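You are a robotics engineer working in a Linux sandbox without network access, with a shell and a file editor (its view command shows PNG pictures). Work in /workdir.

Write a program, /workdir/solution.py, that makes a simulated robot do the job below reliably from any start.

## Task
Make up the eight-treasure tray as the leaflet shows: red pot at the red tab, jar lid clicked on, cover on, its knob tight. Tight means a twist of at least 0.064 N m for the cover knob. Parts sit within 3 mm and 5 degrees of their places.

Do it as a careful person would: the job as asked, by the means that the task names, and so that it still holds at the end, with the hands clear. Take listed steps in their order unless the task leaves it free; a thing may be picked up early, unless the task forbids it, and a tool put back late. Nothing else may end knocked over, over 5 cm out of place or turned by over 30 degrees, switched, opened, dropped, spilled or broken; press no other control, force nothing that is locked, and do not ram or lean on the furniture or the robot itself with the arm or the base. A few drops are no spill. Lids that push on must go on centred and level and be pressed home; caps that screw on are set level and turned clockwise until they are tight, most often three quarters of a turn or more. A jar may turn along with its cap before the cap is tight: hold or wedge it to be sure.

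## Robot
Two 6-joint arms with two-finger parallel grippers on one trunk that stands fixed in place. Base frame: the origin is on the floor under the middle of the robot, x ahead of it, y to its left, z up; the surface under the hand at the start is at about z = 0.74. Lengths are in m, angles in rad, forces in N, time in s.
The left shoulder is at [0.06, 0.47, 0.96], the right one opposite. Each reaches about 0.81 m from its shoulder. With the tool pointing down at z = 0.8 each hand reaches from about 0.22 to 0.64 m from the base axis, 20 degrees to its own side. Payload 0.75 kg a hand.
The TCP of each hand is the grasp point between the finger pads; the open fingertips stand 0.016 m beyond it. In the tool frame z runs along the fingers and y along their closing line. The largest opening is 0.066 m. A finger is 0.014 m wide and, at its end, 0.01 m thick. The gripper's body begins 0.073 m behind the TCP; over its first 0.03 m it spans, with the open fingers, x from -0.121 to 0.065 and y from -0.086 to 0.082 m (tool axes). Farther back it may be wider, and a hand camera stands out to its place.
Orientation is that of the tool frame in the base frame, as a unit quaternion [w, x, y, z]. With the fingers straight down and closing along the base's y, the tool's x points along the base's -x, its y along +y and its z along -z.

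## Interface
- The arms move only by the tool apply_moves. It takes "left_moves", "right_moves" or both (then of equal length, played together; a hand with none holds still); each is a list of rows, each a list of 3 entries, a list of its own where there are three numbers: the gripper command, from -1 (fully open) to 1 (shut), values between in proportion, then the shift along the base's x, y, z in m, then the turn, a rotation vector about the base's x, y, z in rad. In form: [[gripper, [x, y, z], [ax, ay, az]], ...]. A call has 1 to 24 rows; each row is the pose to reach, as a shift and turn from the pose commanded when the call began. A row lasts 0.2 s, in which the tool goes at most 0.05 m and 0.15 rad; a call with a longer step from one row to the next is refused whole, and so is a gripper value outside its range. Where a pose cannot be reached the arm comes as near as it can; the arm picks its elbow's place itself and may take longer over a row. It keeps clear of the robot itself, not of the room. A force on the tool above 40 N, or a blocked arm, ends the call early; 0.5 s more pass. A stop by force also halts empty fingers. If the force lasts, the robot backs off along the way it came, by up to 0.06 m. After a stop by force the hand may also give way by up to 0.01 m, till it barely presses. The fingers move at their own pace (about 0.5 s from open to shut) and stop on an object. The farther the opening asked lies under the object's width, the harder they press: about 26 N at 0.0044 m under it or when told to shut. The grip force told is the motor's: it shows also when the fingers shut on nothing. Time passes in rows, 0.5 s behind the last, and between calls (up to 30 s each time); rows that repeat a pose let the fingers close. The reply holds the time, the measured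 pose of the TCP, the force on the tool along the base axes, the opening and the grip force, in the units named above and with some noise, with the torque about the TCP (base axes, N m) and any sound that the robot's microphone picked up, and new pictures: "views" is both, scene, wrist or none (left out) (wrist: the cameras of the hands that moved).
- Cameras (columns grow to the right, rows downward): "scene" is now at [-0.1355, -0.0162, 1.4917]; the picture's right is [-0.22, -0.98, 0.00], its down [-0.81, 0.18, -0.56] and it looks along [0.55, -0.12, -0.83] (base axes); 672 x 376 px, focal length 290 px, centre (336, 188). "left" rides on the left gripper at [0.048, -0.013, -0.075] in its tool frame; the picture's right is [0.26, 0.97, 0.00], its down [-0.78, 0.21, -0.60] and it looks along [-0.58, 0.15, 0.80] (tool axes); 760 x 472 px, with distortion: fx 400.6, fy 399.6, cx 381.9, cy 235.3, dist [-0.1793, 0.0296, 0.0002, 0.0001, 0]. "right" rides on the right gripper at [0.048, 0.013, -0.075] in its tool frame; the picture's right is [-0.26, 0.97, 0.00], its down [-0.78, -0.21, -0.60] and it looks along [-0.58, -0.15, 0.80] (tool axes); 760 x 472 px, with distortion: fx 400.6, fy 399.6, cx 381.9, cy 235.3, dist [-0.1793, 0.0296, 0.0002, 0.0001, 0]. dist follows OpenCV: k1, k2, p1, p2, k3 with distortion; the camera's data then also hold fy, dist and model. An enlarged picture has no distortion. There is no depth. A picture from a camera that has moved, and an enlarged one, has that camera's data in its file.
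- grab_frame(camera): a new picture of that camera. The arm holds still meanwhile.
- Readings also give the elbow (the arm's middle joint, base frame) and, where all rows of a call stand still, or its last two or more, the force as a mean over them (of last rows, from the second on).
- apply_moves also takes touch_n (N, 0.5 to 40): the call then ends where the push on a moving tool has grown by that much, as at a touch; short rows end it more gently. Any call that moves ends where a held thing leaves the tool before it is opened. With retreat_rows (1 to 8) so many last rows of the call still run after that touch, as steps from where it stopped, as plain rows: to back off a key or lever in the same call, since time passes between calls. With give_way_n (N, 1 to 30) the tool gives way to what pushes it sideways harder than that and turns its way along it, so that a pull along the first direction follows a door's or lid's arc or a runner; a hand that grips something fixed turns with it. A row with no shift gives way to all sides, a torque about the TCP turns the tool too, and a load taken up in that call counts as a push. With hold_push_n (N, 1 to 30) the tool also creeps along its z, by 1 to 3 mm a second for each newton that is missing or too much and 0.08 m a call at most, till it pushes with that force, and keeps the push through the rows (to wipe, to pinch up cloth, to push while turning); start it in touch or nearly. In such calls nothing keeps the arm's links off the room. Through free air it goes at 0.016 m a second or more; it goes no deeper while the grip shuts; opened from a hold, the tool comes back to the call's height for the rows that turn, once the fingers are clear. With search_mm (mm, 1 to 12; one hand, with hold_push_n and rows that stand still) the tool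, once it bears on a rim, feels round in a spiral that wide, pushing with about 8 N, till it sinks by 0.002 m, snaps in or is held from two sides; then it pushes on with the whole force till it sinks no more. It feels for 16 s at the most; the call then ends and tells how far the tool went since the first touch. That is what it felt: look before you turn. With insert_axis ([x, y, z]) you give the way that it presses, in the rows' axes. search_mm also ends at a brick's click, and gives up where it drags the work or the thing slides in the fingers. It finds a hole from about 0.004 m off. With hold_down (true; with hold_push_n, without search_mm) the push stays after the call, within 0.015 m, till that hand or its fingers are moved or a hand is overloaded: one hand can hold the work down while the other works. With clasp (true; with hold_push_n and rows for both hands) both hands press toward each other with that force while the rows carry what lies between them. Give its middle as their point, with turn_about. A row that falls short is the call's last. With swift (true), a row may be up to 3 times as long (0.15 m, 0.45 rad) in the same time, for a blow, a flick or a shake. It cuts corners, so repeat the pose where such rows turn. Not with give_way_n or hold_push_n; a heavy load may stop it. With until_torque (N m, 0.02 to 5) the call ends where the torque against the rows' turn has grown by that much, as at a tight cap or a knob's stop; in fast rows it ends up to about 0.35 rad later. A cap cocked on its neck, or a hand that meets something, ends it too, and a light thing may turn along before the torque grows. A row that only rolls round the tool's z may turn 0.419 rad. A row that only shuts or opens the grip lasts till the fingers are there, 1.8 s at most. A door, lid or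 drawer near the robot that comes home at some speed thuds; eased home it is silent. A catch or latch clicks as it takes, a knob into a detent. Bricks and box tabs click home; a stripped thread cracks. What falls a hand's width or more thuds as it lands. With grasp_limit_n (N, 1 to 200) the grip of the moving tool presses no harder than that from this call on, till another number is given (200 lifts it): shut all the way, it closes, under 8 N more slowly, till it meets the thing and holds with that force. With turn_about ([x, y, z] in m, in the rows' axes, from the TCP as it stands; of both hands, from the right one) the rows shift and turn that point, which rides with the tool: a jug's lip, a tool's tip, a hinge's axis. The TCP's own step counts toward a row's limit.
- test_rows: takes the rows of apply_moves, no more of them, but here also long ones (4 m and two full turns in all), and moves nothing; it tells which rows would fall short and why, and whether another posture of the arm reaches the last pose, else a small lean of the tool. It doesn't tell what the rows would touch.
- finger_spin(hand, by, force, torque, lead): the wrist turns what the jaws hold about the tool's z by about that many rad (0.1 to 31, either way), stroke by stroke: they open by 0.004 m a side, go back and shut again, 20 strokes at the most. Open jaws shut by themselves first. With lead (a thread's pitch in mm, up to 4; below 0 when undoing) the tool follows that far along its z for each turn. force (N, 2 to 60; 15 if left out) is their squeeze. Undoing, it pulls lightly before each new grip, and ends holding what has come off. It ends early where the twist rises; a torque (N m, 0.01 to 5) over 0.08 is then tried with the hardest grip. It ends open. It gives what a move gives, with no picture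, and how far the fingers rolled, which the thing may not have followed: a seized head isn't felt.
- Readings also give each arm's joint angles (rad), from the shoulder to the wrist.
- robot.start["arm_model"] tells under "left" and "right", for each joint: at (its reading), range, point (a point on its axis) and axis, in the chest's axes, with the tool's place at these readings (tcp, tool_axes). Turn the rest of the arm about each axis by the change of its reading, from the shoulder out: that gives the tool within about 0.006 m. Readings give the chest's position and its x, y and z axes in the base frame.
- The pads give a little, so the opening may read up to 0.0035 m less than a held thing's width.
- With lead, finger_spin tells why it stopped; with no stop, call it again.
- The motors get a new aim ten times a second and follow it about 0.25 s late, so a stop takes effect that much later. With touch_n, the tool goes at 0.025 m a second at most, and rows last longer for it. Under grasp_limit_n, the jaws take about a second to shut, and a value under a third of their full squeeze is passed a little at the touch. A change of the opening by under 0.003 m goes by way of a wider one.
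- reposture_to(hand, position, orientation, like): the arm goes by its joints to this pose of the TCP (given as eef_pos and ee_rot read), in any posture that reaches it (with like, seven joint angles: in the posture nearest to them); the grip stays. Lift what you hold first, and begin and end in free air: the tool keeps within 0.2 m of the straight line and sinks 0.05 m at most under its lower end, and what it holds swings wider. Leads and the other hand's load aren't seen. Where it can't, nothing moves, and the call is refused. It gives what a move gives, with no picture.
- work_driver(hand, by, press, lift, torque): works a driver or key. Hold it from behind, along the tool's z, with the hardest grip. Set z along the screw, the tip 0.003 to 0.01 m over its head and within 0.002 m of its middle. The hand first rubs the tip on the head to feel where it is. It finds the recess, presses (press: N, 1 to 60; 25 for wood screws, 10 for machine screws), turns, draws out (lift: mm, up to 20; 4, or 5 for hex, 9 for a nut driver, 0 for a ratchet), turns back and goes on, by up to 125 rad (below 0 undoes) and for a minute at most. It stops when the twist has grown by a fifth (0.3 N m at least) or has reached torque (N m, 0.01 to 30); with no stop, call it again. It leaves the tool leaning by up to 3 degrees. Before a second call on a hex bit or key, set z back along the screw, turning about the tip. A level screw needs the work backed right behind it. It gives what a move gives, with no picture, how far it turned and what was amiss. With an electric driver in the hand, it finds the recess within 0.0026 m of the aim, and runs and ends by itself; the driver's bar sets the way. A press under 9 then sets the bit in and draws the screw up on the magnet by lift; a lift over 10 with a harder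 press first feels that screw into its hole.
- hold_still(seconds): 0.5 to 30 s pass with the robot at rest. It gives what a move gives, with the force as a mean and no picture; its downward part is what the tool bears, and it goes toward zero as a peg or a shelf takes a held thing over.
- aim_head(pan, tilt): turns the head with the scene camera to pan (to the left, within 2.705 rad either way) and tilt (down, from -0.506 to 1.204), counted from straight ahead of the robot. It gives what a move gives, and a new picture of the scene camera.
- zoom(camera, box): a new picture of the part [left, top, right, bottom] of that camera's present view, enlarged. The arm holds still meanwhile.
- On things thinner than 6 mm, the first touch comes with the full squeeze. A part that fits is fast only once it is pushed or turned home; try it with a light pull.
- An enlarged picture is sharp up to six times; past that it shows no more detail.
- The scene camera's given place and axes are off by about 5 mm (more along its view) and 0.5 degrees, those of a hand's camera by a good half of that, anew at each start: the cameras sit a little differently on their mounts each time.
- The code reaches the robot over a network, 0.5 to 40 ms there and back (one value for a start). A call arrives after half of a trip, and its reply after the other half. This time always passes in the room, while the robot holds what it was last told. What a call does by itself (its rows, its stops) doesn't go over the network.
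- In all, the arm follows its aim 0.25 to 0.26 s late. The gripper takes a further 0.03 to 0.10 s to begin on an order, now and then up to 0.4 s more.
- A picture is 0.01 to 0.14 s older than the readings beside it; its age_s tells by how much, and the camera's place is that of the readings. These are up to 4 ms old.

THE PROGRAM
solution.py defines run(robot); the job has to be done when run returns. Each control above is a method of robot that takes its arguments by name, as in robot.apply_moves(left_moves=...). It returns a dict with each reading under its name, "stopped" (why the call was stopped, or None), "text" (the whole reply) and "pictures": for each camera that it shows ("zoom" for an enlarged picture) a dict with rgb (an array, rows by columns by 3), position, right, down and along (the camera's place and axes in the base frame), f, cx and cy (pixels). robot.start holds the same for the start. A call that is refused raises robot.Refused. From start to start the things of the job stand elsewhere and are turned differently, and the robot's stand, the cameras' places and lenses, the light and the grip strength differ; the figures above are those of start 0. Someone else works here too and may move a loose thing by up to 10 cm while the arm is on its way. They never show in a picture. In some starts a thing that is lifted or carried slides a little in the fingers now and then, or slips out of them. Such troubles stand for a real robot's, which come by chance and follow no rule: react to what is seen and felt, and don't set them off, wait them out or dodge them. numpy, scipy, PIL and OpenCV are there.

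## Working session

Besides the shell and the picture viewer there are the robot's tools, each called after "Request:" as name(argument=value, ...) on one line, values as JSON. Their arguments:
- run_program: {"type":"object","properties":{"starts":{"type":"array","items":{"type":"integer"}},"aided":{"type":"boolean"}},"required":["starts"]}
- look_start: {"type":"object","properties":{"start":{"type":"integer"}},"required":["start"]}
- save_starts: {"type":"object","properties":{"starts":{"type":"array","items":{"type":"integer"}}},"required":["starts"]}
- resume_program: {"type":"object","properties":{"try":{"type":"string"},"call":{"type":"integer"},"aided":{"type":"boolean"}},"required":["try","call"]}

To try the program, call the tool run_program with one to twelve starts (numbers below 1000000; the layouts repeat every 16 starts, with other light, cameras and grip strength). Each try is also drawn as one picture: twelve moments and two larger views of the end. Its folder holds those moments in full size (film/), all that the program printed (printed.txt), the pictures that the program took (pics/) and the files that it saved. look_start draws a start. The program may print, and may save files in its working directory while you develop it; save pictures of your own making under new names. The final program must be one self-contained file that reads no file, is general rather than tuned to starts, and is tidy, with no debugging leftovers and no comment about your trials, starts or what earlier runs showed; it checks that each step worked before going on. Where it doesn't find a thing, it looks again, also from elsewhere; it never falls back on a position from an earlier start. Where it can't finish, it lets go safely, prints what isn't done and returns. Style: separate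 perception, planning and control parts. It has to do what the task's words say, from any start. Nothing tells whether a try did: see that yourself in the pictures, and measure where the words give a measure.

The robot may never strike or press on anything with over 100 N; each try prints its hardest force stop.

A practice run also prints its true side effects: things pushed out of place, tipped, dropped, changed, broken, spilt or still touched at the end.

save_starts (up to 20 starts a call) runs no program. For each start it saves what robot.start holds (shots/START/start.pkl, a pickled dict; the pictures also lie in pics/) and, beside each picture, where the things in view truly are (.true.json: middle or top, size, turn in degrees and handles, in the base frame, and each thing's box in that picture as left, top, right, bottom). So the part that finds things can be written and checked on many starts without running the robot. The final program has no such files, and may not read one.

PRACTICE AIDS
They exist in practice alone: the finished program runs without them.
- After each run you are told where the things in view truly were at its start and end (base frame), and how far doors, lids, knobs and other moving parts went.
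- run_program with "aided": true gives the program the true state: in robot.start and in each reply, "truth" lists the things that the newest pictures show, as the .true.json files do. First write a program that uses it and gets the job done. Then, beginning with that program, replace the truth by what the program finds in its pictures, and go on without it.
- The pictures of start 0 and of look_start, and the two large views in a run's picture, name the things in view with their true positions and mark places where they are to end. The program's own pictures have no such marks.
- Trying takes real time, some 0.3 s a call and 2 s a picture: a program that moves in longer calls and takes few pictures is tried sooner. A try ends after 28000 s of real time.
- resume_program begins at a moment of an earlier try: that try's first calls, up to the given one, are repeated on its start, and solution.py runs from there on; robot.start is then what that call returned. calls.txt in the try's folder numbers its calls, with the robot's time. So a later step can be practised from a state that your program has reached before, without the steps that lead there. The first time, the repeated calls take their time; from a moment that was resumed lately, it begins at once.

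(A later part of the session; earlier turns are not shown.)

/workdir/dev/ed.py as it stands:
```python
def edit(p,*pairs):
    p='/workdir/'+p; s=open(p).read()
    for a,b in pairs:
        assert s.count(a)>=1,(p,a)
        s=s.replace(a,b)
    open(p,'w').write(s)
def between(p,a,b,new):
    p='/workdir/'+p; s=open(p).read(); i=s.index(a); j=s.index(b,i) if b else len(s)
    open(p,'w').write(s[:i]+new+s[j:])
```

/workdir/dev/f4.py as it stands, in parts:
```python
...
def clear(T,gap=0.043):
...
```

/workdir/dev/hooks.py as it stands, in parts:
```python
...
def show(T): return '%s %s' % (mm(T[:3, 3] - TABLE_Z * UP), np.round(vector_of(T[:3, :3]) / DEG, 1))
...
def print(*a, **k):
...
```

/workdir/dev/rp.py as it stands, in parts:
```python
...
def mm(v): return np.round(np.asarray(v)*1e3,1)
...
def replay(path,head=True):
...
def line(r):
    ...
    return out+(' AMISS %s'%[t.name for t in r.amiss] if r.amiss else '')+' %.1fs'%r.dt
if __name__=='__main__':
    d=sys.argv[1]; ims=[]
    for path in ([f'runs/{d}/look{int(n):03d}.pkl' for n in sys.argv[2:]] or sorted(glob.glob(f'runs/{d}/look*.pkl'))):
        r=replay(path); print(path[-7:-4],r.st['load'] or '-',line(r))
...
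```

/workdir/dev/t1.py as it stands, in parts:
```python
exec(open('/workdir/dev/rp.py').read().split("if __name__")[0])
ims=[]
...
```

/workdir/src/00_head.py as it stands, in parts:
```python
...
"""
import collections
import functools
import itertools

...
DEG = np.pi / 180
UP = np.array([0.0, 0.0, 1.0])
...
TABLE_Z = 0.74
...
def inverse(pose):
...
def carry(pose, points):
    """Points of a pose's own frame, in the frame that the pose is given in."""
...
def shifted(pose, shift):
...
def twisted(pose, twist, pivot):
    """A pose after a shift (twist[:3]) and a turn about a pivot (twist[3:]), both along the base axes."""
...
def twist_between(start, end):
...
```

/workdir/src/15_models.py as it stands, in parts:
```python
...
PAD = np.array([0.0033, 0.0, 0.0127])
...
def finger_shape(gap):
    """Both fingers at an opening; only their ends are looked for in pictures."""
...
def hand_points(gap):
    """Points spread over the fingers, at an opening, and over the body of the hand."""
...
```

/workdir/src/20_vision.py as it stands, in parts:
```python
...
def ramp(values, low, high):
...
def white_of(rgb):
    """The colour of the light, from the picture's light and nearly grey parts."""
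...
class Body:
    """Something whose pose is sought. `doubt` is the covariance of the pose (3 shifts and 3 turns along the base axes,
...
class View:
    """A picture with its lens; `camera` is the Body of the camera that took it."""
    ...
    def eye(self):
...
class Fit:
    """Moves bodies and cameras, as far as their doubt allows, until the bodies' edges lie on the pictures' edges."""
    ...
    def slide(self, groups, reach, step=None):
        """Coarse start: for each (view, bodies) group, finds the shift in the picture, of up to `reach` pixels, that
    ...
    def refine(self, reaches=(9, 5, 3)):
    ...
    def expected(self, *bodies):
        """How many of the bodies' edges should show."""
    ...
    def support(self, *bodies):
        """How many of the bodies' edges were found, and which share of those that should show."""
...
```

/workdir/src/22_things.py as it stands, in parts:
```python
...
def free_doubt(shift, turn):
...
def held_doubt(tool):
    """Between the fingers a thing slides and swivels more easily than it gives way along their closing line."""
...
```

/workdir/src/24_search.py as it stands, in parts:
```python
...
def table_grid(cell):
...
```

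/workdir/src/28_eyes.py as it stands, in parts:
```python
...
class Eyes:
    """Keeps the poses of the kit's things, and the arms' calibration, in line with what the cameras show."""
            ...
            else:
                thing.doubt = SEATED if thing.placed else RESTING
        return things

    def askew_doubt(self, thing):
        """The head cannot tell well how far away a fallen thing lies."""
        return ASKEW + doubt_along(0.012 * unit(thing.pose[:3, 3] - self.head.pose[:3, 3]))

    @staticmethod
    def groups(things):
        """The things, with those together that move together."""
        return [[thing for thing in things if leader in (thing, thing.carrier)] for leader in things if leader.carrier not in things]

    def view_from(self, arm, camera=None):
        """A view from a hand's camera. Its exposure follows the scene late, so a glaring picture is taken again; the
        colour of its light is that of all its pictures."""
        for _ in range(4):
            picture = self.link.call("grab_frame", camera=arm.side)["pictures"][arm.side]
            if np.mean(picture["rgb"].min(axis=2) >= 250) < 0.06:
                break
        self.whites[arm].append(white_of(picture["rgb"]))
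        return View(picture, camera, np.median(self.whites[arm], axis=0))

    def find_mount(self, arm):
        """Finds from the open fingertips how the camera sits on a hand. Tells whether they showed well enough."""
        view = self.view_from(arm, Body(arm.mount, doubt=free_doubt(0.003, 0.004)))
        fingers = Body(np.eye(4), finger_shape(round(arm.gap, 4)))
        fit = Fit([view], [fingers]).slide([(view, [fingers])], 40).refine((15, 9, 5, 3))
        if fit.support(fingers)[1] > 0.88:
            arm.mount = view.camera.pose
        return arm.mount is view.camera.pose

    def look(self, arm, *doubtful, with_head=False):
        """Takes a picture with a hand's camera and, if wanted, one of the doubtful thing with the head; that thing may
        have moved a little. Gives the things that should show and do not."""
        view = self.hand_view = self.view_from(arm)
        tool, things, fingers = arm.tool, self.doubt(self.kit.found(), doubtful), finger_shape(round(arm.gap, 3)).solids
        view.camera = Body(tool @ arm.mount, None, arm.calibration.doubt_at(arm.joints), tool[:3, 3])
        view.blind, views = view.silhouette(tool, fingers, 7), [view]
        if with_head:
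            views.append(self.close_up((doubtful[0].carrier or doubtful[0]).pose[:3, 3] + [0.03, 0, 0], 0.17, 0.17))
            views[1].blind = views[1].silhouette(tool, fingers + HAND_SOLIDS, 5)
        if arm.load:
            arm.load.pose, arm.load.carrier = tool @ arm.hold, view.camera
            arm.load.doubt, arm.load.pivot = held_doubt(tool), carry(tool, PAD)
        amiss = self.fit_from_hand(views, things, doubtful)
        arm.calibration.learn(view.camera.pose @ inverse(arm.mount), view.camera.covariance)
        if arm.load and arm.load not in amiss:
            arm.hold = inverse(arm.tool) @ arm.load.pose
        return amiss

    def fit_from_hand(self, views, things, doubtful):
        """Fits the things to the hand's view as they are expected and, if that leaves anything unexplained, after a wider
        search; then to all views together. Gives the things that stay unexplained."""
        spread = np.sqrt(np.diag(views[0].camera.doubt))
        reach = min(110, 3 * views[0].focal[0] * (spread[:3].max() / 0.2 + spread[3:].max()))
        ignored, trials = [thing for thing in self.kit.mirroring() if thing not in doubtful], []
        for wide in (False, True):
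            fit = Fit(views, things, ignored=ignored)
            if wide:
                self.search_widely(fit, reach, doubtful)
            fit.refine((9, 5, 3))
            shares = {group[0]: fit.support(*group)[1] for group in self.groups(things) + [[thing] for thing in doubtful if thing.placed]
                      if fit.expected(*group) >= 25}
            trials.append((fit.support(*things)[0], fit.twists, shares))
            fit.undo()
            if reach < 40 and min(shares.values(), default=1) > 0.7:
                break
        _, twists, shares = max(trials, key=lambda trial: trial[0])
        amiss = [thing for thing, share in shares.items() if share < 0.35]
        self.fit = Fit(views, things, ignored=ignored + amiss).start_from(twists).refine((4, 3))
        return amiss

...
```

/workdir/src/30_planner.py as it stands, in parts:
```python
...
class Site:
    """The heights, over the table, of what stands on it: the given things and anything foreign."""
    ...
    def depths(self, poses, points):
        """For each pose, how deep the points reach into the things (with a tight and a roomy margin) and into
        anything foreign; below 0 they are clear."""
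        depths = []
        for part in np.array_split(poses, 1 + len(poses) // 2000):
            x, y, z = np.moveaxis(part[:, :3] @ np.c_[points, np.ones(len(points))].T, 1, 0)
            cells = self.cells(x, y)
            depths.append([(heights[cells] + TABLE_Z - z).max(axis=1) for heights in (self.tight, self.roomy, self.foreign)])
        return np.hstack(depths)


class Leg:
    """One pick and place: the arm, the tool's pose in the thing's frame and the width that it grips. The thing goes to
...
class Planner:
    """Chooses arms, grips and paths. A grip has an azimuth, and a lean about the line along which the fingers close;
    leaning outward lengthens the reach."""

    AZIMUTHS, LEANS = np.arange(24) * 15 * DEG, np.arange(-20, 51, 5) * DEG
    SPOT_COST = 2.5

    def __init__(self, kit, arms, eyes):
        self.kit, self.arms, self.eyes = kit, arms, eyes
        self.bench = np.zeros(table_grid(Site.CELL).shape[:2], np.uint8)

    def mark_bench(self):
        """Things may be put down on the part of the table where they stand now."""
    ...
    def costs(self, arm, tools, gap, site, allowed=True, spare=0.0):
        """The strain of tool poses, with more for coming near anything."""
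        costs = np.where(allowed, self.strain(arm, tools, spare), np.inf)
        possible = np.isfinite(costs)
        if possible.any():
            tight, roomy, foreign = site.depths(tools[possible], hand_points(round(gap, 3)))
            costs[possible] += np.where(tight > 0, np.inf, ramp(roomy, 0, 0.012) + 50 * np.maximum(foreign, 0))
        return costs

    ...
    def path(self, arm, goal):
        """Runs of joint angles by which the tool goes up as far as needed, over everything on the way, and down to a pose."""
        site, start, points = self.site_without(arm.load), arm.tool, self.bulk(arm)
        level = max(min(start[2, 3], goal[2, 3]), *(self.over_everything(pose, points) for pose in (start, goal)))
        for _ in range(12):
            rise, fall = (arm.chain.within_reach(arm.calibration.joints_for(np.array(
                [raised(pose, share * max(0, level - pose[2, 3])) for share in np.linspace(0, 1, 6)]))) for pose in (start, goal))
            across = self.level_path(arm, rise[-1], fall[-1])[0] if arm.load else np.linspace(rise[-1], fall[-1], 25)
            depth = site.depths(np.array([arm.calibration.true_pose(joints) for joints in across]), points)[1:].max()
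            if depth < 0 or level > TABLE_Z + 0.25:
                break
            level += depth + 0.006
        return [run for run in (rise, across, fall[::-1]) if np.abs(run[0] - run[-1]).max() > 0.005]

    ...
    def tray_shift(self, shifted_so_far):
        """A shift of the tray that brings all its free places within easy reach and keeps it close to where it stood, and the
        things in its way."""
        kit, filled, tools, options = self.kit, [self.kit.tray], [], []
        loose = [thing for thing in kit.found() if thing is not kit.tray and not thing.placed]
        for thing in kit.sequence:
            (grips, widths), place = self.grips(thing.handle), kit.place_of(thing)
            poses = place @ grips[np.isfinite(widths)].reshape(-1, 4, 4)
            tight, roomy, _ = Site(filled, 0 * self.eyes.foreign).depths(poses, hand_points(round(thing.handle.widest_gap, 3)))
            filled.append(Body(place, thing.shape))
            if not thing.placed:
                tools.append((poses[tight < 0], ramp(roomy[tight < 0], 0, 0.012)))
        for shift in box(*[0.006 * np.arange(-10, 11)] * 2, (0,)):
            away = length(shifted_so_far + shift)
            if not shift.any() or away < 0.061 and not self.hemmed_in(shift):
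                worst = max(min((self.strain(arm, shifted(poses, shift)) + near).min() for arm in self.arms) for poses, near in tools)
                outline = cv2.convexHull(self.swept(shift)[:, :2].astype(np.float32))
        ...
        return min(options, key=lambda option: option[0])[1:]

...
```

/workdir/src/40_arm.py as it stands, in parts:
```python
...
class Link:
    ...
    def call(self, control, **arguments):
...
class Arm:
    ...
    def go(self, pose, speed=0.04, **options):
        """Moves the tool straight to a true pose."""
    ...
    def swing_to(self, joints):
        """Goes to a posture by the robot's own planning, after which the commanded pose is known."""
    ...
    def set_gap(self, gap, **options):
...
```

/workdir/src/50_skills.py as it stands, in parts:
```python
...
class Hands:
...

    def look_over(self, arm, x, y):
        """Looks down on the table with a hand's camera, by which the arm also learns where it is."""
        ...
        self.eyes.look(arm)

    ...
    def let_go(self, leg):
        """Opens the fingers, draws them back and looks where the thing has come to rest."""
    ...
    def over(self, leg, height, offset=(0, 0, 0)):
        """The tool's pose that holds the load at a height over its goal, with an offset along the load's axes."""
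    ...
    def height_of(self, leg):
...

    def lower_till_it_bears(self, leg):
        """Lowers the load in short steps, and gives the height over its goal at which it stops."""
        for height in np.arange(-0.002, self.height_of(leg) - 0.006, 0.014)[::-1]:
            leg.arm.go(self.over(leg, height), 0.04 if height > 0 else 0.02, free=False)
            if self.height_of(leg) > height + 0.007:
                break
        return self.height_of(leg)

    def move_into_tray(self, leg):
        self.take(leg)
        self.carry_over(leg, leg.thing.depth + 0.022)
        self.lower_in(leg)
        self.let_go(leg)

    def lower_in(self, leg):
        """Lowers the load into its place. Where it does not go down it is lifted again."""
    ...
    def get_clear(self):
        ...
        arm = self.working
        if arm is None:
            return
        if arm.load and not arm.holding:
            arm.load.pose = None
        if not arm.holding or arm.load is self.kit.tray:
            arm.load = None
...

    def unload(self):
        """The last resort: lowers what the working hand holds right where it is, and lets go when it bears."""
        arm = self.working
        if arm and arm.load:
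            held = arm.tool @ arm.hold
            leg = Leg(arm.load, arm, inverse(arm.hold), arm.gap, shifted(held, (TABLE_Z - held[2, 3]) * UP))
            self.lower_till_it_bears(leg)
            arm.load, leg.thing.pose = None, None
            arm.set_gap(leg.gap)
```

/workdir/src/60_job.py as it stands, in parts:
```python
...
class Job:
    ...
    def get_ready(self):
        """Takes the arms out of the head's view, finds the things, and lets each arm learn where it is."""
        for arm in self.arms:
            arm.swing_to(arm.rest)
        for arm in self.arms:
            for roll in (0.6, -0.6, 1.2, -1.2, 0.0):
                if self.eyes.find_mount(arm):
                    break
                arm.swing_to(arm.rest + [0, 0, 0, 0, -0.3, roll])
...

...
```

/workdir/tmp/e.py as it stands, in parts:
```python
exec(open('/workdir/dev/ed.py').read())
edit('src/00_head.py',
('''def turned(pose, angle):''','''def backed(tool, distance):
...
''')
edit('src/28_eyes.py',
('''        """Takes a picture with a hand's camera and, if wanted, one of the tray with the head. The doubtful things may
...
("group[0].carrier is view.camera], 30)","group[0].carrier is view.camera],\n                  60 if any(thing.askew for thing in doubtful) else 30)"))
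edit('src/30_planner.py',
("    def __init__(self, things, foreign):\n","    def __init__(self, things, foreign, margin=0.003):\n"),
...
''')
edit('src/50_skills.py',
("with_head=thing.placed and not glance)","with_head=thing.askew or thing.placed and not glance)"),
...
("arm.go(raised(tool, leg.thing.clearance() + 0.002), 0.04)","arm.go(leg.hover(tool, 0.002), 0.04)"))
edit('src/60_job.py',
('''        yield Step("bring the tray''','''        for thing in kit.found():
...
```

View /workdir/tmp/a.png

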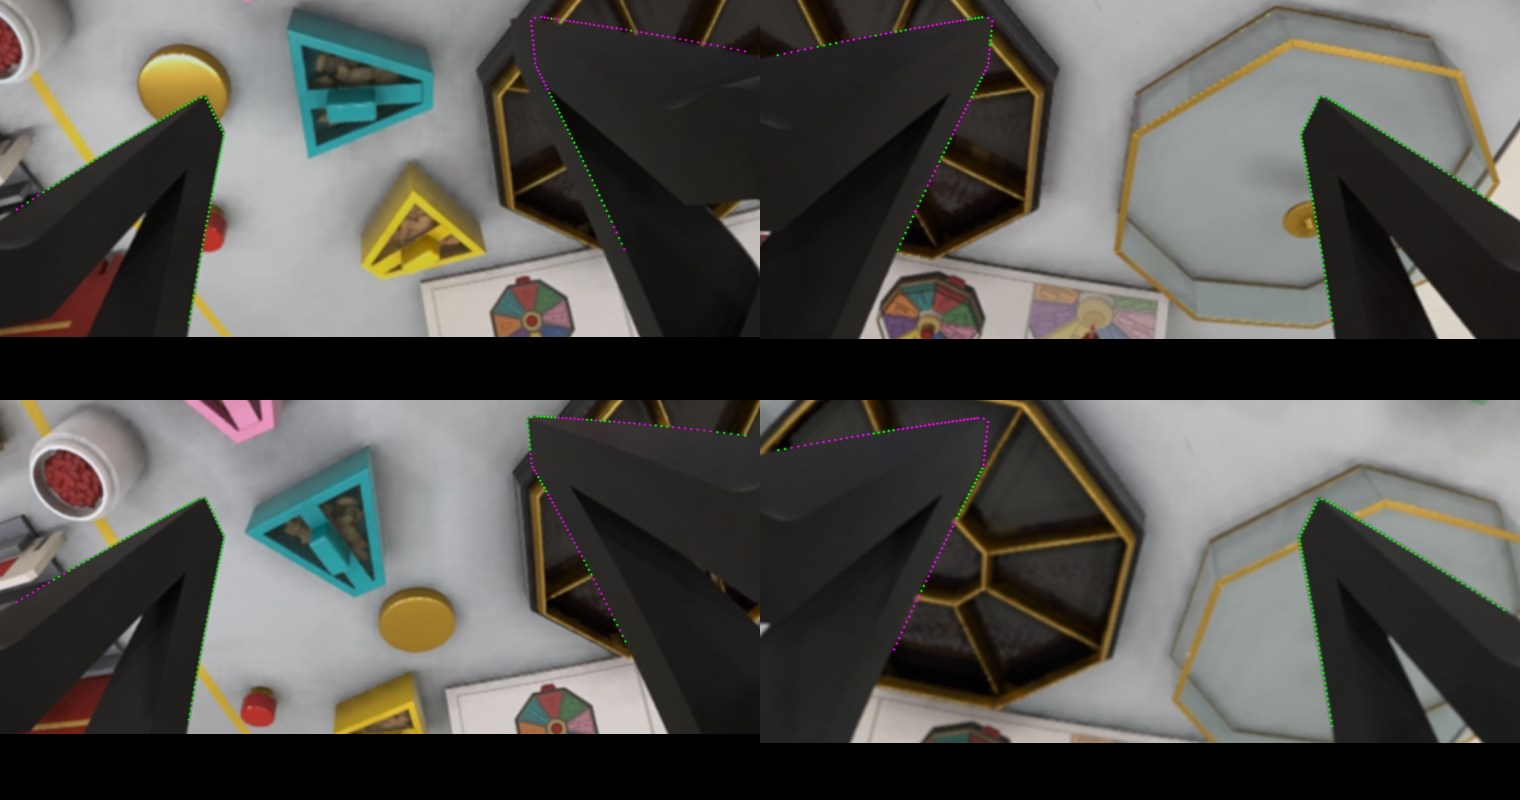

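```bash
cd /workdir && export OMP_NUM_THREADS=1 OPENBLAS_NUM_THREADS=1; python3 - <<'EOF'
exec(open('dev/ed.py').read())
between('src/28_eyes.py','    def view_from(self, arm, camera=None):','    def look(self, arm','''    def picture_from(self, arm):
        """A picture from a hand's camera. Its exposure follows the scene late, so a glaring one is taken again."""
        for _ in range(4):
            picture = self.link.call("grab_frame", camera=arm.side)["pictures"][arm.side]
            if np.mean(picture["rgb"].min(axis=2) >= 250) < 0.06:
                break
        self.whites[arm].append(white_of(picture["rgb"]))
        return picture

    def view_from(self, arm, picture, camera=None):
        """The colour of the light in a hand's view is that of all its pictures."""
        return View(picture, camera, np.median(self.whites[arm], axis=0))

    def find_mount(self, arm, pictures):
        """How the camera sits on a hand, according to the open fingertips, and how well they show. They are dark in all
        pictures, whereas anything behind them is light in some."""
        lightest = dict(pictures[0], rgb=np.max([picture["rgb"] for picture in pictures], axis=0))
        view = self.view_from(arm, lightest, Body(arm.mount, doubt=free_doubt(0.003, 0.004)))
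        fingers = Body(np.eye(4), finger_shape(round(arm.gap, 4)))
        fit = Fit([view], [fingers]).slide([(view, [fingers])], 40).refine((15, 9, 5, 3))
        return view.camera.pose, fit.support(fingers)[1]

''')
edit('src/28_eyes.py',('self.hand_view = self.view_from(arm)','self.hand_view = self.view_from(arm, self.picture_from(arm))'),
('''        if arm.load:
            arm.load.pose, arm.load.carrier = tool @ arm.hold, view.camera
''','''        if arm.load:
            arm.load.pose, arm.load.carrier = self.find_load(arm, views), view.camera
'''),
('''    def fit_from_hand(self''','''    @staticmethod
    def find_load(arm, views):
        """The pose of what a hand holds, which may have slid down or swivelled between the fingers."""
        tool, best = arm.tool, (0.5, arm.tool @ arm.hold)
        for swivel, sink in itertools.product(np.array([0, 12, -12, 25, -25]) * DEG, (0, 0.005, 0.01, 0.015)):
            pose = twisted(tool @ arm.hold, np.r_[-sink * UP, swivel * tool[:3, 1]], carry(tool, PAD))
            load = Body(pose, arm.load.shape, held_doubt(tool), carry(tool, PAD))
            share = Fit(views[:1], [load], fixed_cameras=True).refine((12, 7, 4, 3)).support(load)[1]
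            if share > best[0] + 0.05:
                best = share, load.pose
            if best[0] > 0.7:
                break
        return best[1]

    def fit_from_hand(self'''))
edit('src/50_skills.py',('''    def look_over(self''','''    def learn_mount(self, arm):
        """Turns the resting hand about until its camera has seen the fingertips well."""
        pictures = []
        for roll in (0.6, -0.6, 1.2, -1.2, 0.0):
            pictures.append(self.eyes.picture_from(arm))
            mount, share = self.eyes.find_mount(arm, pictures)
            if share > 0.88:
                break
            arm.swing_to(arm.rest + [0, 0, 0, 0, -0.3, roll])
        if share > 0.6:
            arm.mount = mount

    def look_over(self'''))
edit('src/60_job.py',('''        for arm in self.arms:
            for roll in (0.6, -0.6, 1.2, -1.2, 0.0):
                if self.eyes.find_mount(arm):
                    break
                arm.swing_to(arm.rest + [0, 0, 0, 0, -0.3, roll])
''','''        for arm in self.arms:
            self.hands.learn_mount(arm)
'''))
EOF
cat > dev/rl.py <<'EOF'
"""replay looks with a load; print the load's support"""
exec(open('/workdir/dev/rp.py').read().split("if __name__")[0])
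_fl=Eyes.find_load
LOG=[]
def fl(arm,views):
    t0=time.time(); P=_fl(arm,views); LOG.append((twist_between(arm.tool@arm.hold,P),time.time()-t0)); return P
Eyes.find_load=staticmethod(fl)
if __name__=='__main__':
  for a in sys.argv[1:]:
    d,*ns=a.split(':')
    for path in [f'runs/{d}/look{int(n):03d}.pkl' for n in ns] or sorted(glob.glob(f'runs/{d}/look*.pkl')):
        st=pickle.load(open(path,'rb'))
        if not st['load']: continue
        r=replay(path); L=r.arm.load; k=r.kit.things.index(L); f=r.eyes.fit
        ds=twist_between(st['after'][k],L.pose)
        print(d,path[-7:-4],'%-11s'%L.name,'%d/%d'%(f.support(L)[0],f.expected(L)),'pre',mm(LOG[-1][0][:3]),np.round(LOG[-1][0][3:]/DEG),'%.1fs'%LOG[-1][1],'vs run',mm(ds[:3]),np.round(ds[3:]/DEG,1),line(r).partition('RELERR')[2][:22],'AMISS' if L in r.amiss else '',flush=True)
EOF
python3 dev/rl.py 023_start48:9:10:11:12:13:15 023_start53
```

```text
023_start48 009 seed jar    107/124 pre [-0.1  0.7 -0.8] [ 0. -0.  0.] 0.0s vs run [ 0. -0. -0.] [ 0. -0. -0.]  
023_start48 010 seed jar    124/207 pre [ -1.8  -0.7 -18.8] [-0.  1. -0.] 0.3s vs run [ -2.3  -0.7 -18.7] [ 0.2  1.8 -0.2]  [ 0.5  0.2 -0.5] 1.1s 
023_start48 011 seed jar    0/0 pre [0. 0. 0.] [0. 0. 0.] 0.3s vs run [-0. -0.  0.] [-0. -0. -0.]  AMISS
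023_start48 012 seed jar    73/126 pre [ -0.8  -1.8 -17. ] [-1.  1. -0.] 0.3s vs run [ -1.   -1.8 -17. ] [-1.   0.9 -0.1]  
023_start48 013 seed jar    72/125 pre [ -0.3  -1.8 -16.8] [-1.  0. -0.] 0.3s vs run [ -0.4  -1.8 -16.8] [-0.7  0.5 -0.1]  
023_start48 015 seed jar    0/0 pre [0. 0. 0.] [0. 0. 0.] 0.3s vs run [0. 0. 0.] [-0.  0.  0.]  AMISS
023_start53 005 tray        50/53 pre [0.2 0.3 0.1] [-0.  0.  0.] 0.0s vs run [-0.1 -0.  -0.2] [-0.   0.1  0. ]  
023_start53 009 seed jar    102/126 pre [ 0.1  0.6 -1. ] [-0.  0. -0.] 0.0s vs run [ 0.  0. -0.] [ 0.  0. -0.]  
023_start53 010 seed jar    114/173 pre [ 0.   0.  -0.1] [ 0. -0.  0.] 0.3s vs run [-0.  0.  0.] [-0. -0.  0.]  [-0.3  0.2 -1.2] AMIS 
023_start53 011 seed jar    113/169 pre [ 0.  -0.1  0. ] [-0. -0.  0.] 0.3s vs run [ 0. -0.  0.] [-0. -0.  0.]  [-0.5 -0.6 -1.4] AMIS 
023_start53 015 jar lid     33/37 pre [ 0.5  0.2 -0.5] [-0.  0. -0.] 0.0s vs run [ 0. -0. -0.] [ 0. -0. -0.]  
023_start53 016 jar lid     49/49 pre [ 0.  -0.   0.2] [ 0. -0. -0.] 0.0s vs run [ 0. -0. -0.] [ 0.  -0.1 -0. ]  [-0.6 -0.4 -2.5] 0.7s 
023_start53 017 jar lid     41/47 pre [ 0. -0. -0.] [-0.  0. -0.] 0.0s vs run [ 0. -0. -0.] [ 0.  0. -0.]  [ 0.2 -0.9 -1.7] AMIS 
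023_start53 022 red pot     68/70 pre [ 0.  -0.4  0.5] [-0.  0.  0.] 0.0s vs run [-0.1 -0.2  0.2] [-0.2  0.2  0.1]  
023_start53 025 red pot     65/68 pre [0.1 0.  0.1] [-0.  0.  0.] 0.0s vs run [ 0.  -0.1  0.1] [-0.2  0.2  0. ]  
023_start53 026 red pot     203/216 pre [ -0.7   0.2 -12.1] [ 0.  0. -0.] 0.0s vs run [-0.1  0.2 -0.2] [0.2 0.2 0.1]  [-0.3  0.2 -0.4] AMIS 
023_start53 027 red pot     207/214 pre [-0.3  0.4 -0.5] [1. 0. 0.] 0.0s vs run [-0.1  0.1 -0.1] [0.1 0.2 0. ]  [-0.7  0.2  0.4] AMIS 
023_start53 031 teal pot    90/93 pre [ 0.   0.  -0.1] [ 0.  0. -0.] 0.0s vs run [-0.  0. -0.] [-0.   0.1  0. ]  
023_start53 032 teal pot    202/244 pre [-0.1 -0.1  0.2] [0. 0. 0.] 0.0s vs run [-0.  0. -0.] [0.  0.1 0. ]  [-1.  -0.2 -0.3] 0.9s 
023_start53 033 teal pot    226/243 pre [-0.2  0.   0.1] [0. 0. 0.] 0.0s vs run [-0.  0. -0.] [0. 0. 0.]  [-0.3  0.3 -0.1] AMIS 
023_start53 037 orange pot  73/80 pre [-0.  -0.  -0.1] [-0. -0.  0.] 0.0s vs run [0. 0. 0.] [ 0. -0.  0.]  
023_start53 038 orange pot  80/81 pre [-0.1 -0.4 -3.3] [-0.  0.  0.] 0.0s vs run [ 0.  -0.   0.1] [-0. -0. -0.]  
023_start53 042 orange pot  106/112 pre [-0.1 -0.2  0.6] [ 0. -0. -0.] 0.0s vs run [ 0. -0.  0.] [-0. -0. -0.]  
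023_start53 043 orange pot  161/171 pre [-0.   0.2 -0.2] [-0.  0.  0.] 0.0s vs run [0.  0.  0.1] [ 0. -0.  0.]  [ 0.2  0.6 -0.2] AMIS 
023_start53 044 orange pot  155/168 pre [-0.1  0.1  0.1] [ 0.  0. -0.] 0.0s vs run [-0.  0.  0.] [ 0.  0. -0.]  [-0.4  0.2 -1.2] AMIS 
023_start53 048 purple pot  72/81 pre [ 0. -0. -0.] [ 0. -0. -0.] 0.0s vs run [ 0.   0.  -0.1] [ 0. -0. -0.]  
023_start53 049 purple pot  71/81 pre [-0.1 -0.1  0.1] [-0.  0. -0.] 0.0s vs run [0. 0. 0.] [ 0. -0.  0.]  
023_start53 053 purple pot  112/128 pre [-0.1 -0.1 -0.2] [ 0.  0. -0.] 0.0s vs run [ 0.  0. -0.] [0. 0. 0.]  
023_start53 054 purple pot  244/282 pre [-0.1  0.   0.1] [0. 0. 0.] 0.0s vs run [-0.  0. -0.] [0. 0. 0.]  [-0.8 -0.1 -0.1] 0.5s 
023_start53 055 purple pot  239/275 pre [-0.1  0.   0.1] [0. 0. 0.] 0.0s vs run [-0.  0.  0.] [0.  0.1 0. ]  [-0.6  0.2  0.1] 0.4s 
023_start53 059 yellow pot  79/92 pre [ 0.1  0.1 -0.2] [ 0. -0. -0.] 0.0s vs run [ 0. -0.  0.] [-0. -0. -0.]  
023_start53 060 yellow pot  83/94 pre [ 0.2 -0.3 -0.3] [-0.  0.  0.] 0.0s vs run [-0.  0.  0.] [0. 0. 0.]  
023_start53 064 yellow pot  62/75 pre [-0.1 -0.6  0.1] [-0.  0. -0.] 0.0s vs run [-0.  -0.1  0. ] [-0.1  0.  -0. ]  
023_start53 065 yellow pot  86/98 pre [-0.3 -0.1 -0.3] [-0.  0.  0.] 0.0s vs run [-0. -0. -0.] [-0.  0. -0.]  [-0.1 -0.6 -0.8] 0.4s 
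023_start53 066 yellow pot  78/89 pre [ 0.  -0.  -0.1] [-0. -0.  0.] 0.0s vs run [ 0. -0. -0.] [ 0.  -0.1  0. ]  [ 0.3 -0.2 -1.4] 0.4s 
023_start53 070 blue pot    53/62 pre [-1.  -0.  -0.5] [-0.  1. -0.] 0.0s vs run [-0.2 -0.  -0.1] [-0.1  0.3  0. ]  
023_start53 071 blue pot    150/163 pre [ 0.1 -0.  -0.4] [-0.  0.  0.] 0.0s vs run [ 0. -0. -0.] [-0. -0.  0.]  [ 0.  -0.5 -0.9] 0.6s 
023_start53 072 blue pot    151/162 pre [-0.1 -0.2  0. ] [-0.  0.  0.] 0.0s vs run [-0. -0.  0.] [-0.  -0.   0.1]  [ 1.1 -0.2 -0.6] 0.5s 
023_start53 076 pink pot    83/111 pre [ 0.4 -0.3 -0.3] [-1. -1. -0.] 0.0s vs run [-0.5  0.6 -0.4] [ 0.1 -0.3 -0.3]  
023_start53 077 pink pot    77/119 pre [1.5 0.  0.1] [ 0. -3. -1.] 0.1s vs run [ 0.5 -0.1 -0.1] [-0.2 -0.4 -0.5]  [ 0.6  0.1 -0.6] 1.2s 
023_start53 078 pink pot    81/121 pre [-0.6 -0.1  0. ] [-0.  0. -0.] 0.0s vs run [-0.  -0.  -0.1] [-0.2  0.1 -0.1]  [ 0.2 -0.3  0.2] 1.0s 
023_start53 082 green pot   73/88 pre [-0.7 -0.2  0.3] [ 0.  0. -0.] 0.0s vs run [ 0.1 -0.  -0. ] [ 0.1 -0.  -0. ]  
023_start53 083 green pot   145/205 pre [-0.4  0.4  0.4] [0. 0. 0.] 0.0s vs run [-0.  0. -0.] [0.1 0.  0. ]  [-0.2 -0.5  0.4] 0.7s 
023_start53 084 green pot   159/202 pre [-0.2  0.3 -0.1] [0. 0. 0.] 0.0s vs run [-0.  0.  0.] [0.1 0.  0. ]  [ 0.1 -0.8  0.8] 0.7s 
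023_start53 088 cover       125/153 pre [-0.2 -0.   0.3] [-0.  0.  0.] 0.0s vs run [ 0.  -0.   0.1] [-0. -0.  0.]  
023_start53 089 cover       678/735 pre [ 0.3  0.  -0.4] [-0. -0.  0.] 0.0s vs run [-0. -0.  0.] [0. 0. 0.]  [ 0.  -0.8 -1.2] 0.8s 
023_start53 090 cover       627/737 pre [ 0.  -0.1 -0. ] [ 0. -0.  0.] 0.0s vs run [ 0. -0. -0.] [ 0. -0.  0.]  [-1.2 -0.3  0.3] 0.8s 
023_start53 094 cover knob  40/45 pre [0.1 0.  0. ] [-0. -0. -0.] 0.0s vs run [ 0. -0. -0.] [ 0. -0. -0.]  
023_start53 095 cover knob  58/70 pre [-0.3  0.   0.3] [-0.  0. -0.] 0.0s vs run [-0.1 -0.   0. ] [-0.1  0.1 -0. ]  [-1.4 -1.  -1.3] 0.8s 
023_start53 096 cover knob  51/70 pre [ 0.2 -0.1 -0.2] [ 0. -0.  0.] 0.0s vs run [ 0.1  0.  -0. ] [ 0. -0.  0.]  [-0.5 -0.6 -1.6] 0.9s 
```

```bash
cd /workdir && export OMP_NUM_THREADS=1 OPENBLAS_NUM_THREADS=1; sed -i 's/(0, 0.005, 0.01, 0.015))/np.arange(5) * 0.005)/' src/28_eyes.py; python3 dev/rp.py 023_start48 10 11 12 15; python3 - <<'EOF'
import cv2
a=cv2.imread('/workdir/tmp/a.png'); cv2.imwrite('/workdir/tmp/a.png',cv2.resize(__import__('numpy').vstack([__import__('numpy').hstack([a[y:y+270,x+250:x+530] for x in (0,760)]) for y in (0,472)]),None,fx=2,fy=2,interpolation=cv2.INTER_CUBIC))
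EOF
```

```text
010 seed jar corr [-0.8 -1.1 -0.6] [-0.1  0.3  0.1] tra:504/544 tea:142/142 yel:191/199 blu:21/21 cov:178/179 jar:124/207 RELERR [ 0.5  0.2 -0.5] 1.0s
011 seed jar corr [ 1.3 -0.4  0.5] [ 0.1 -0.2 -0. ] tra:226/272 red:93/94 tea:35/38 ora:46/55 pur:133/143 yel:152/154 blu:151/159 pin:49/53 gre:70/101 cov:302/398 lid:48/48 AMISS ['seed jar'] 1.1s
012 seed jar corr [0.4 0.1 0.1] [-0.1  0.   0.1] tra:279/332 tea:139/166 pin:93/95 cov:300/404 jar:73/126 lid:20/20 kno:71/74 1.0s
015 seed jar corr [-0.5  0.1 -0.3] [ 0.1  0.  -0.1] tra:240/296 red:195/196 tea:117/120 ora:40/45 pur:106/120 yel:46/46 blu:158/166 pin:46/47 gre:64/94 cov:225/294 lid:40/40 kno:44/45 AMISS ['seed jar'] 1.5s
```

View /workdir/tmp/a.png

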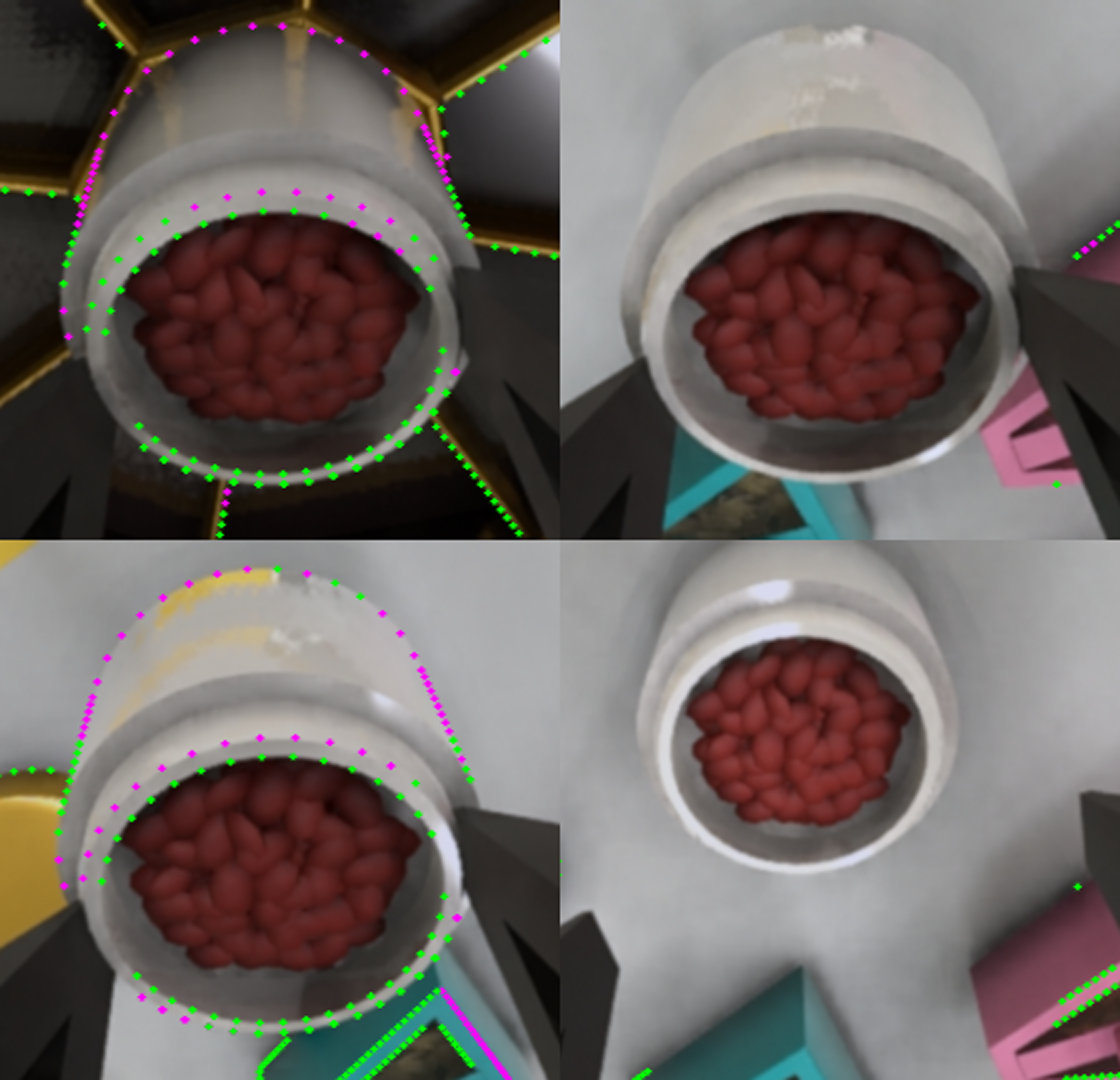

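```bash
cd /workdir && export OMP_NUM_THREADS=1 OPENBLAS_NUM_THREADS=1; python3 - <<'EOF'
exec(open('dev/ed.py').read())
edit('src/28_eyes.py',('tool, best = arm.tool, (0.5, arm.tool @ arm.hold)','tool, best = arm.tool, (0.3, arm.tool @ arm.hold)'))
between('src/50_skills.py','    def lower_till_it_bears','    def move_into_tray','''    def lower_till_it_bears(self, leg):
        """Lowers the load in short steps, and gives the height over its goal at which it stops."""
        for height in np.arange(-0.002, self.height_of(leg) - 0.004, 0.006)[::-1]:
            before = self.height_of(leg)
            leg.arm.go(self.over(leg, height), 0.03, free=False)
            if self.height_of(leg) > max(before - 0.002, height + 0.004):
                break
        return self.height_of(leg)

''')
between('src/50_skills.py','    def unload(self)',None,'''    def unload(self):
        """The last resort: lowers what the working hand holds right where it is, and lets go when it bears."""
        arm = self.working
        if arm and arm.load:
            held = arm.tool @ arm.hold
            leg = Leg(arm.load, arm, inverse(arm.hold), arm.gap, shifted(held, (TABLE_Z - held[2, 3]) * UP))
            with contextlib.suppress(Trouble):
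                self.lower_till_it_bears(leg)
            arm.load, leg.thing.pose = None, None
            arm.set_gap(leg.gap)
''')
edit('src/00_head.py',('import collections\n','import collections\nimport contextlib\n'))
edit('src/50_skills.py',('''        if arm is None:
            return
        if arm.load and not arm.holding:''','''        if arm is None:
            return
        self.planner.troubles.append(arm.tool)
        if arm.load and not arm.holding:'''),
('''        self.lower_in(leg)
        self.let_go(leg)
''','''        self.lower_in(leg)
        self.let_go(leg)
        self.planner.troubles.clear()
'''))
edit('src/30_planner.py',('''        """For each pose, how deep the points reach into the things (with a tight and a roomy margin) and into
        anything foreign; below 0 they are clear."""
        depths = []
''','''        """For each pose, how deep the points reach into the things (with a tight and a roomy margin) and into
        anything foreign (below 0 they are clear), and how many of them are in anything foreign."""
        rows = []
'''),('''            depths.append([(heights[cells] + TABLE_Z - z).max(axis=1) for heights in (self.tight, self.roomy, self.foreign)])
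        return np.hstack(depths)
''','''            depths = [heights[cells] + TABLE_Z - z for heights in (self.tight, self.roomy, self.foreign)]
            rows.append([*(depth.max(axis=1) for depth in depths), ramp(depths[2], 0, 0.012).sum(axis=1)])
        return np.hstack(rows)
'''),
('np.arange(-20, 51, 5) * DEG','np.arange(-20, 56, 5) * DEG'),
('''        self.bench = np.zeros(table_grid(Site.CELL).shape[:2], np.uint8)
''','''        self.bench = np.zeros(table_grid(Site.CELL).shape[:2], np.uint8)
        self.troubles = []
'''),
('''        """The strain of tool poses, with more for coming near anything."""''','''        """The strain of tool poses, with more for coming near anything and for being like poses that brought trouble."""'''),
('''            tight, roomy, foreign = site.depths(tools[possible], hand_points(round(gap, 3)))
            costs[possible] += np.where(tight > 0, np.inf, ramp(roomy, 0, 0.012) + 50 * np.maximum(foreign, 0))
''','''            tight, roomy, _, intruding = site.depths(tools[possible], hand_points(round(gap, 3)))
            costs[possible] += np.where(tight > 0, np.inf, ramp(roomy, 0, 0.012) + 1.5 * np.sqrt(intruding))
        for pose in self.troubles:
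            turn, shift = (np.linalg.norm(part, axis=(-2, -1)) for part in np.split(tools - pose, [3], axis=-1))
            costs += 0.6 * ramp(turn, 0.9, 0.3) * (shift < 0.12)
'''),
('points)[1:].max()','points)[1:3].max()'),
('tight, roomy, _ = Site(filled, 0 * self.eyes.foreign).depths(poses, hand_points(round(thing.handle.widest_gap, 3)))','tight, roomy = Site(filled, 0 * self.eyes.foreign).depths(poses, hand_points(round(thing.handle.widest_gap, 3)))[:2]'))
EOF
python3 dev/f1.py 023_start55:466; python3 dev/rl.py 023_start48:10:11:12:13;  timeout 500 python3 dev/p1.py $(seq 0 15) 2>&1 | cut -c1-400
```

```text
R lean 40 w 29 [ 653.1 -404.9   29.1] [ 71.2 124.2 -25.9] [ 626.2 -358.9   79.1] [ 71.2 124.2 -25.9] cam [ 597.2 -281.7  103. ]
[[-0.01 -0.06]
 [-0.01 -0.06]
 [ 0.11 -0.04]
 [35.35  0.  ]]
023_start48 010 seed jar    124/207 pre [ -1.8  -0.7 -18.8] [-0.  1. -0.] 0.3s vs run [ -2.3  -0.7 -18.7] [ 0.2  1.8 -0.2]  [ 0.5  0.2 -0.5] 1.0s 
023_start48 011 seed jar    77/127 pre [ -0.9  -2.4 -18.6] [-2.  1. -0.] 0.4s vs run [ -1.1  -2.3 -18.8] [-1.6  1.7 -0.3]  
023_start48 012 seed jar    73/126 pre [ -0.8  -1.8 -17. ] [-1.  1. -0.] 0.3s vs run [ -1.   -1.8 -17. ] [-1.   0.9 -0.1]  
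023_start48 013 seed jar    72/125 pre [ -0.3  -1.8 -16.8] [-1.  0. -0.] 0.5s vs run [ -0.4  -1.8 -16.8] [-0.7  0.5 -0.1]  
0 shift [-12. -36.] [] 2.4s
    jar:R10/56 lid:R10/57 red:R-0/24 tea:R-0/24 ora:L>0.40,0.09:-5/12R25/24 pur:L>0.34,0.09:-0/24R15/24 yel:R30/12 blu:R30/12 pin:R35/24 gre:L10/12 cov:L35/4 kno:R10/29 4s
1 shift [-12. -24.] [] 3.0s
    jar:R10/56 lid:R-15/57 red:R-0/24 tea:R-0/24 ora:L>0.31,-0.11:20/12R-0/24 pur:L>0.34,0.09:-0/24R15/24 yel:R40/24 blu:R30/12 pin:R35/12 gre:L10/12 cov:L30/4 kno:R25/29 5s
2 shift [-12. -36.] [] 2.7s
    jar:R10/56 lid:R-10/57 red:R-0/24 tea:R-0/24 ora:L>0.42,0.10:-5/12R30/24 pur:L>0.34,0.09:-0/24R15/24 yel:R30/12 blu:R30/12 pin:R35/12 gre:L15/12 cov:L35/4 kno:R10/29 4s
3 shift [-18. -18.] [] 2.3s
    jar:R-15/56 lid:R20/57 red:R-0/24 tea:R-0/24 ora:L>0.34,-0.13:30/12R-0/24 pur:L>0.31,0.09:-0/24R15/24 yel:R35/12 blu:R30/12 pin:R35/12 gre:L10/12 cov:L30/4 kno:R15/29 4s
4 shift [-36.  18.] ['blue pot'] 2.6s
    aside L>0.40,0.06:-0/24 jar:R>0.40,-0.14:-0/56L35/56 lid:R>0.40,-0.14:5/57L35/57 red:R>0.44,-0.02:5/12L15/24 tea:R30/12 ora:L>0.42,0.41:-0/24L45/24 pur:L40/12 yel:R>0.42,-0.11:35/12L45/12 blu:L25/24 pin:R>0.42,-0.03:5/24L15/24 gre:L-0/24 cov:L20/4 kno:R55/29 7s
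5 shift [-18. -30.] [] 2.3s
    jar:R10/56 lid:R15/57 red:R-0/24 tea:R-0/24 ora:L>0.31,-0.13:25/12R-0/24 pur:L>0.31,0.09:-0/24R15/24 yel:R>0.32,0.08:20/24R30/12 blu:R30/12 pin:R35/24 gre:L10/12 cov:L30/4 kno:R10/29 4s
6 shift [-18.  30.] [] 2.7s
    jar:R30/56 lid:R30/57 red:L10/24 tea:R10/12 ora:L35/24 pur:L30/12 yel:R>0.37,-0.08:-10/12L30/12 blu:L10/24 pin:L40/12 gre:L-5/24 cov:L10/4 kno:R30/29 4s
7 shift [-24.  18.] [] 2.2s
    jar:R35/56 lid:R45/57 red:L20/24 tea:R15/12 ora:L>0.38,-0.05:15/24R30/24 pur:L40/12 yel:R>0.42,-0.11:20/12L45/12 blu:L20/24 pin:R>0.37,-0.03:-0/24L10/24 gre:L-0/24 cov:L20/4 kno:R>0.35,-0.06:-20/29L20/29 5s
8 shift [-12. -30.] [] 2.1s
    jar:R10/56 lid:R10/57 red:R-0/24 tea:R-0/24 ora:L>0.32,-0.14:25/24R-0/24 pur:L>0.31,0.09:-0/24R15/24 yel:R30/12 blu:R30/12 pin:R40/24 gre:L10/12 cov:L35/4 kno:R15/29 3s
9 shift [-30.  30.] [] 2.2s
    jar:R40/56 lid:R40/57 red:L20/24 tea:R15/12 ora:L45/24 pur:L40/12 yel:R>0.45,-0.11:20/24L40/12 blu:L20/24 pin:R>0.34,-0.04:-0/24L5/24 gre:L-0/24 cov:L20/4 kno:R40/29 4s
10 shift [0. 0.] [] 3.1s
    jar:R40/56 lid:R40/57 red:L-0/24 tea:R20/12 ora:L35/24 pur:L30/12 yel:R>0.43,-0.08:10/24L30/12 blu:L15/24 pin:L30/12 gre:L-5/24 cov:L10/4 kno:R35/29 4s
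11 shift [0. 0.] [] 3.1s
    jar:R-0/56 lid:R5/57 red:R-0/24 tea:R-0/24 ora:L>0.40,0.03:-0/24R10/24 pur:R5/24 yel:R30/24 blu:R20/12 pin:R20/24 gre:R20/24 cov:L50/4 kno:R5/29 4s
12 shift [-18. -36.] [] 2.3s
    jar:R10/56 lid:R10/57 red:R-0/24 tea:R-0/24 ora:L>0.41,0.11:-5/24R30/24 pur:L>0.31,0.09:-0/24R15/24 yel:R35/24 blu:R25/12 pin:R30/12 gre:L10/12 cov:L35/4 kno:R10/29 3s
13 shift [-18. -36.] [] 2.3s
    jar:R10/56 lid:R10/57 red:R-0/24 tea:R-0/24 ora:L>0.32,-0.12:20/12R-0/24 pur:L>0.37,0.06:-0/24R15/24 yel:R>0.32,0.10:40/24R30/12 blu:R30/12 pin:R30/12 gre:L10/12 cov:L35/4 kno:R25/29 4s
14 shift [0. 0.] [] 2.5s
    jar:R-0/56 lid:R5/57 red:R-0/12 tea:R-0/24 ora:L>0.34,0.06:-0/24R10/24 pur:R5/24 yel:R20/12 blu:R20/12 pin:R20/24 gre:R25/24 cov:L50/4 kno:R10/29 4s
15 shift [0. 0.] [] 2.5s
    jar:R10/56 lid:R10/57 red:R-0/24 tea:R-0/24 ora:L>0.45,0.01:15/12R15/24 pur:R>0.63,-0.44:-0/12R20/24 yel:R30/12 blu:R35/12 pin:R35/12 gre:R25/24 cov:L>0.43,0.08:10/4R25/4 kno:R30/29 4s
```

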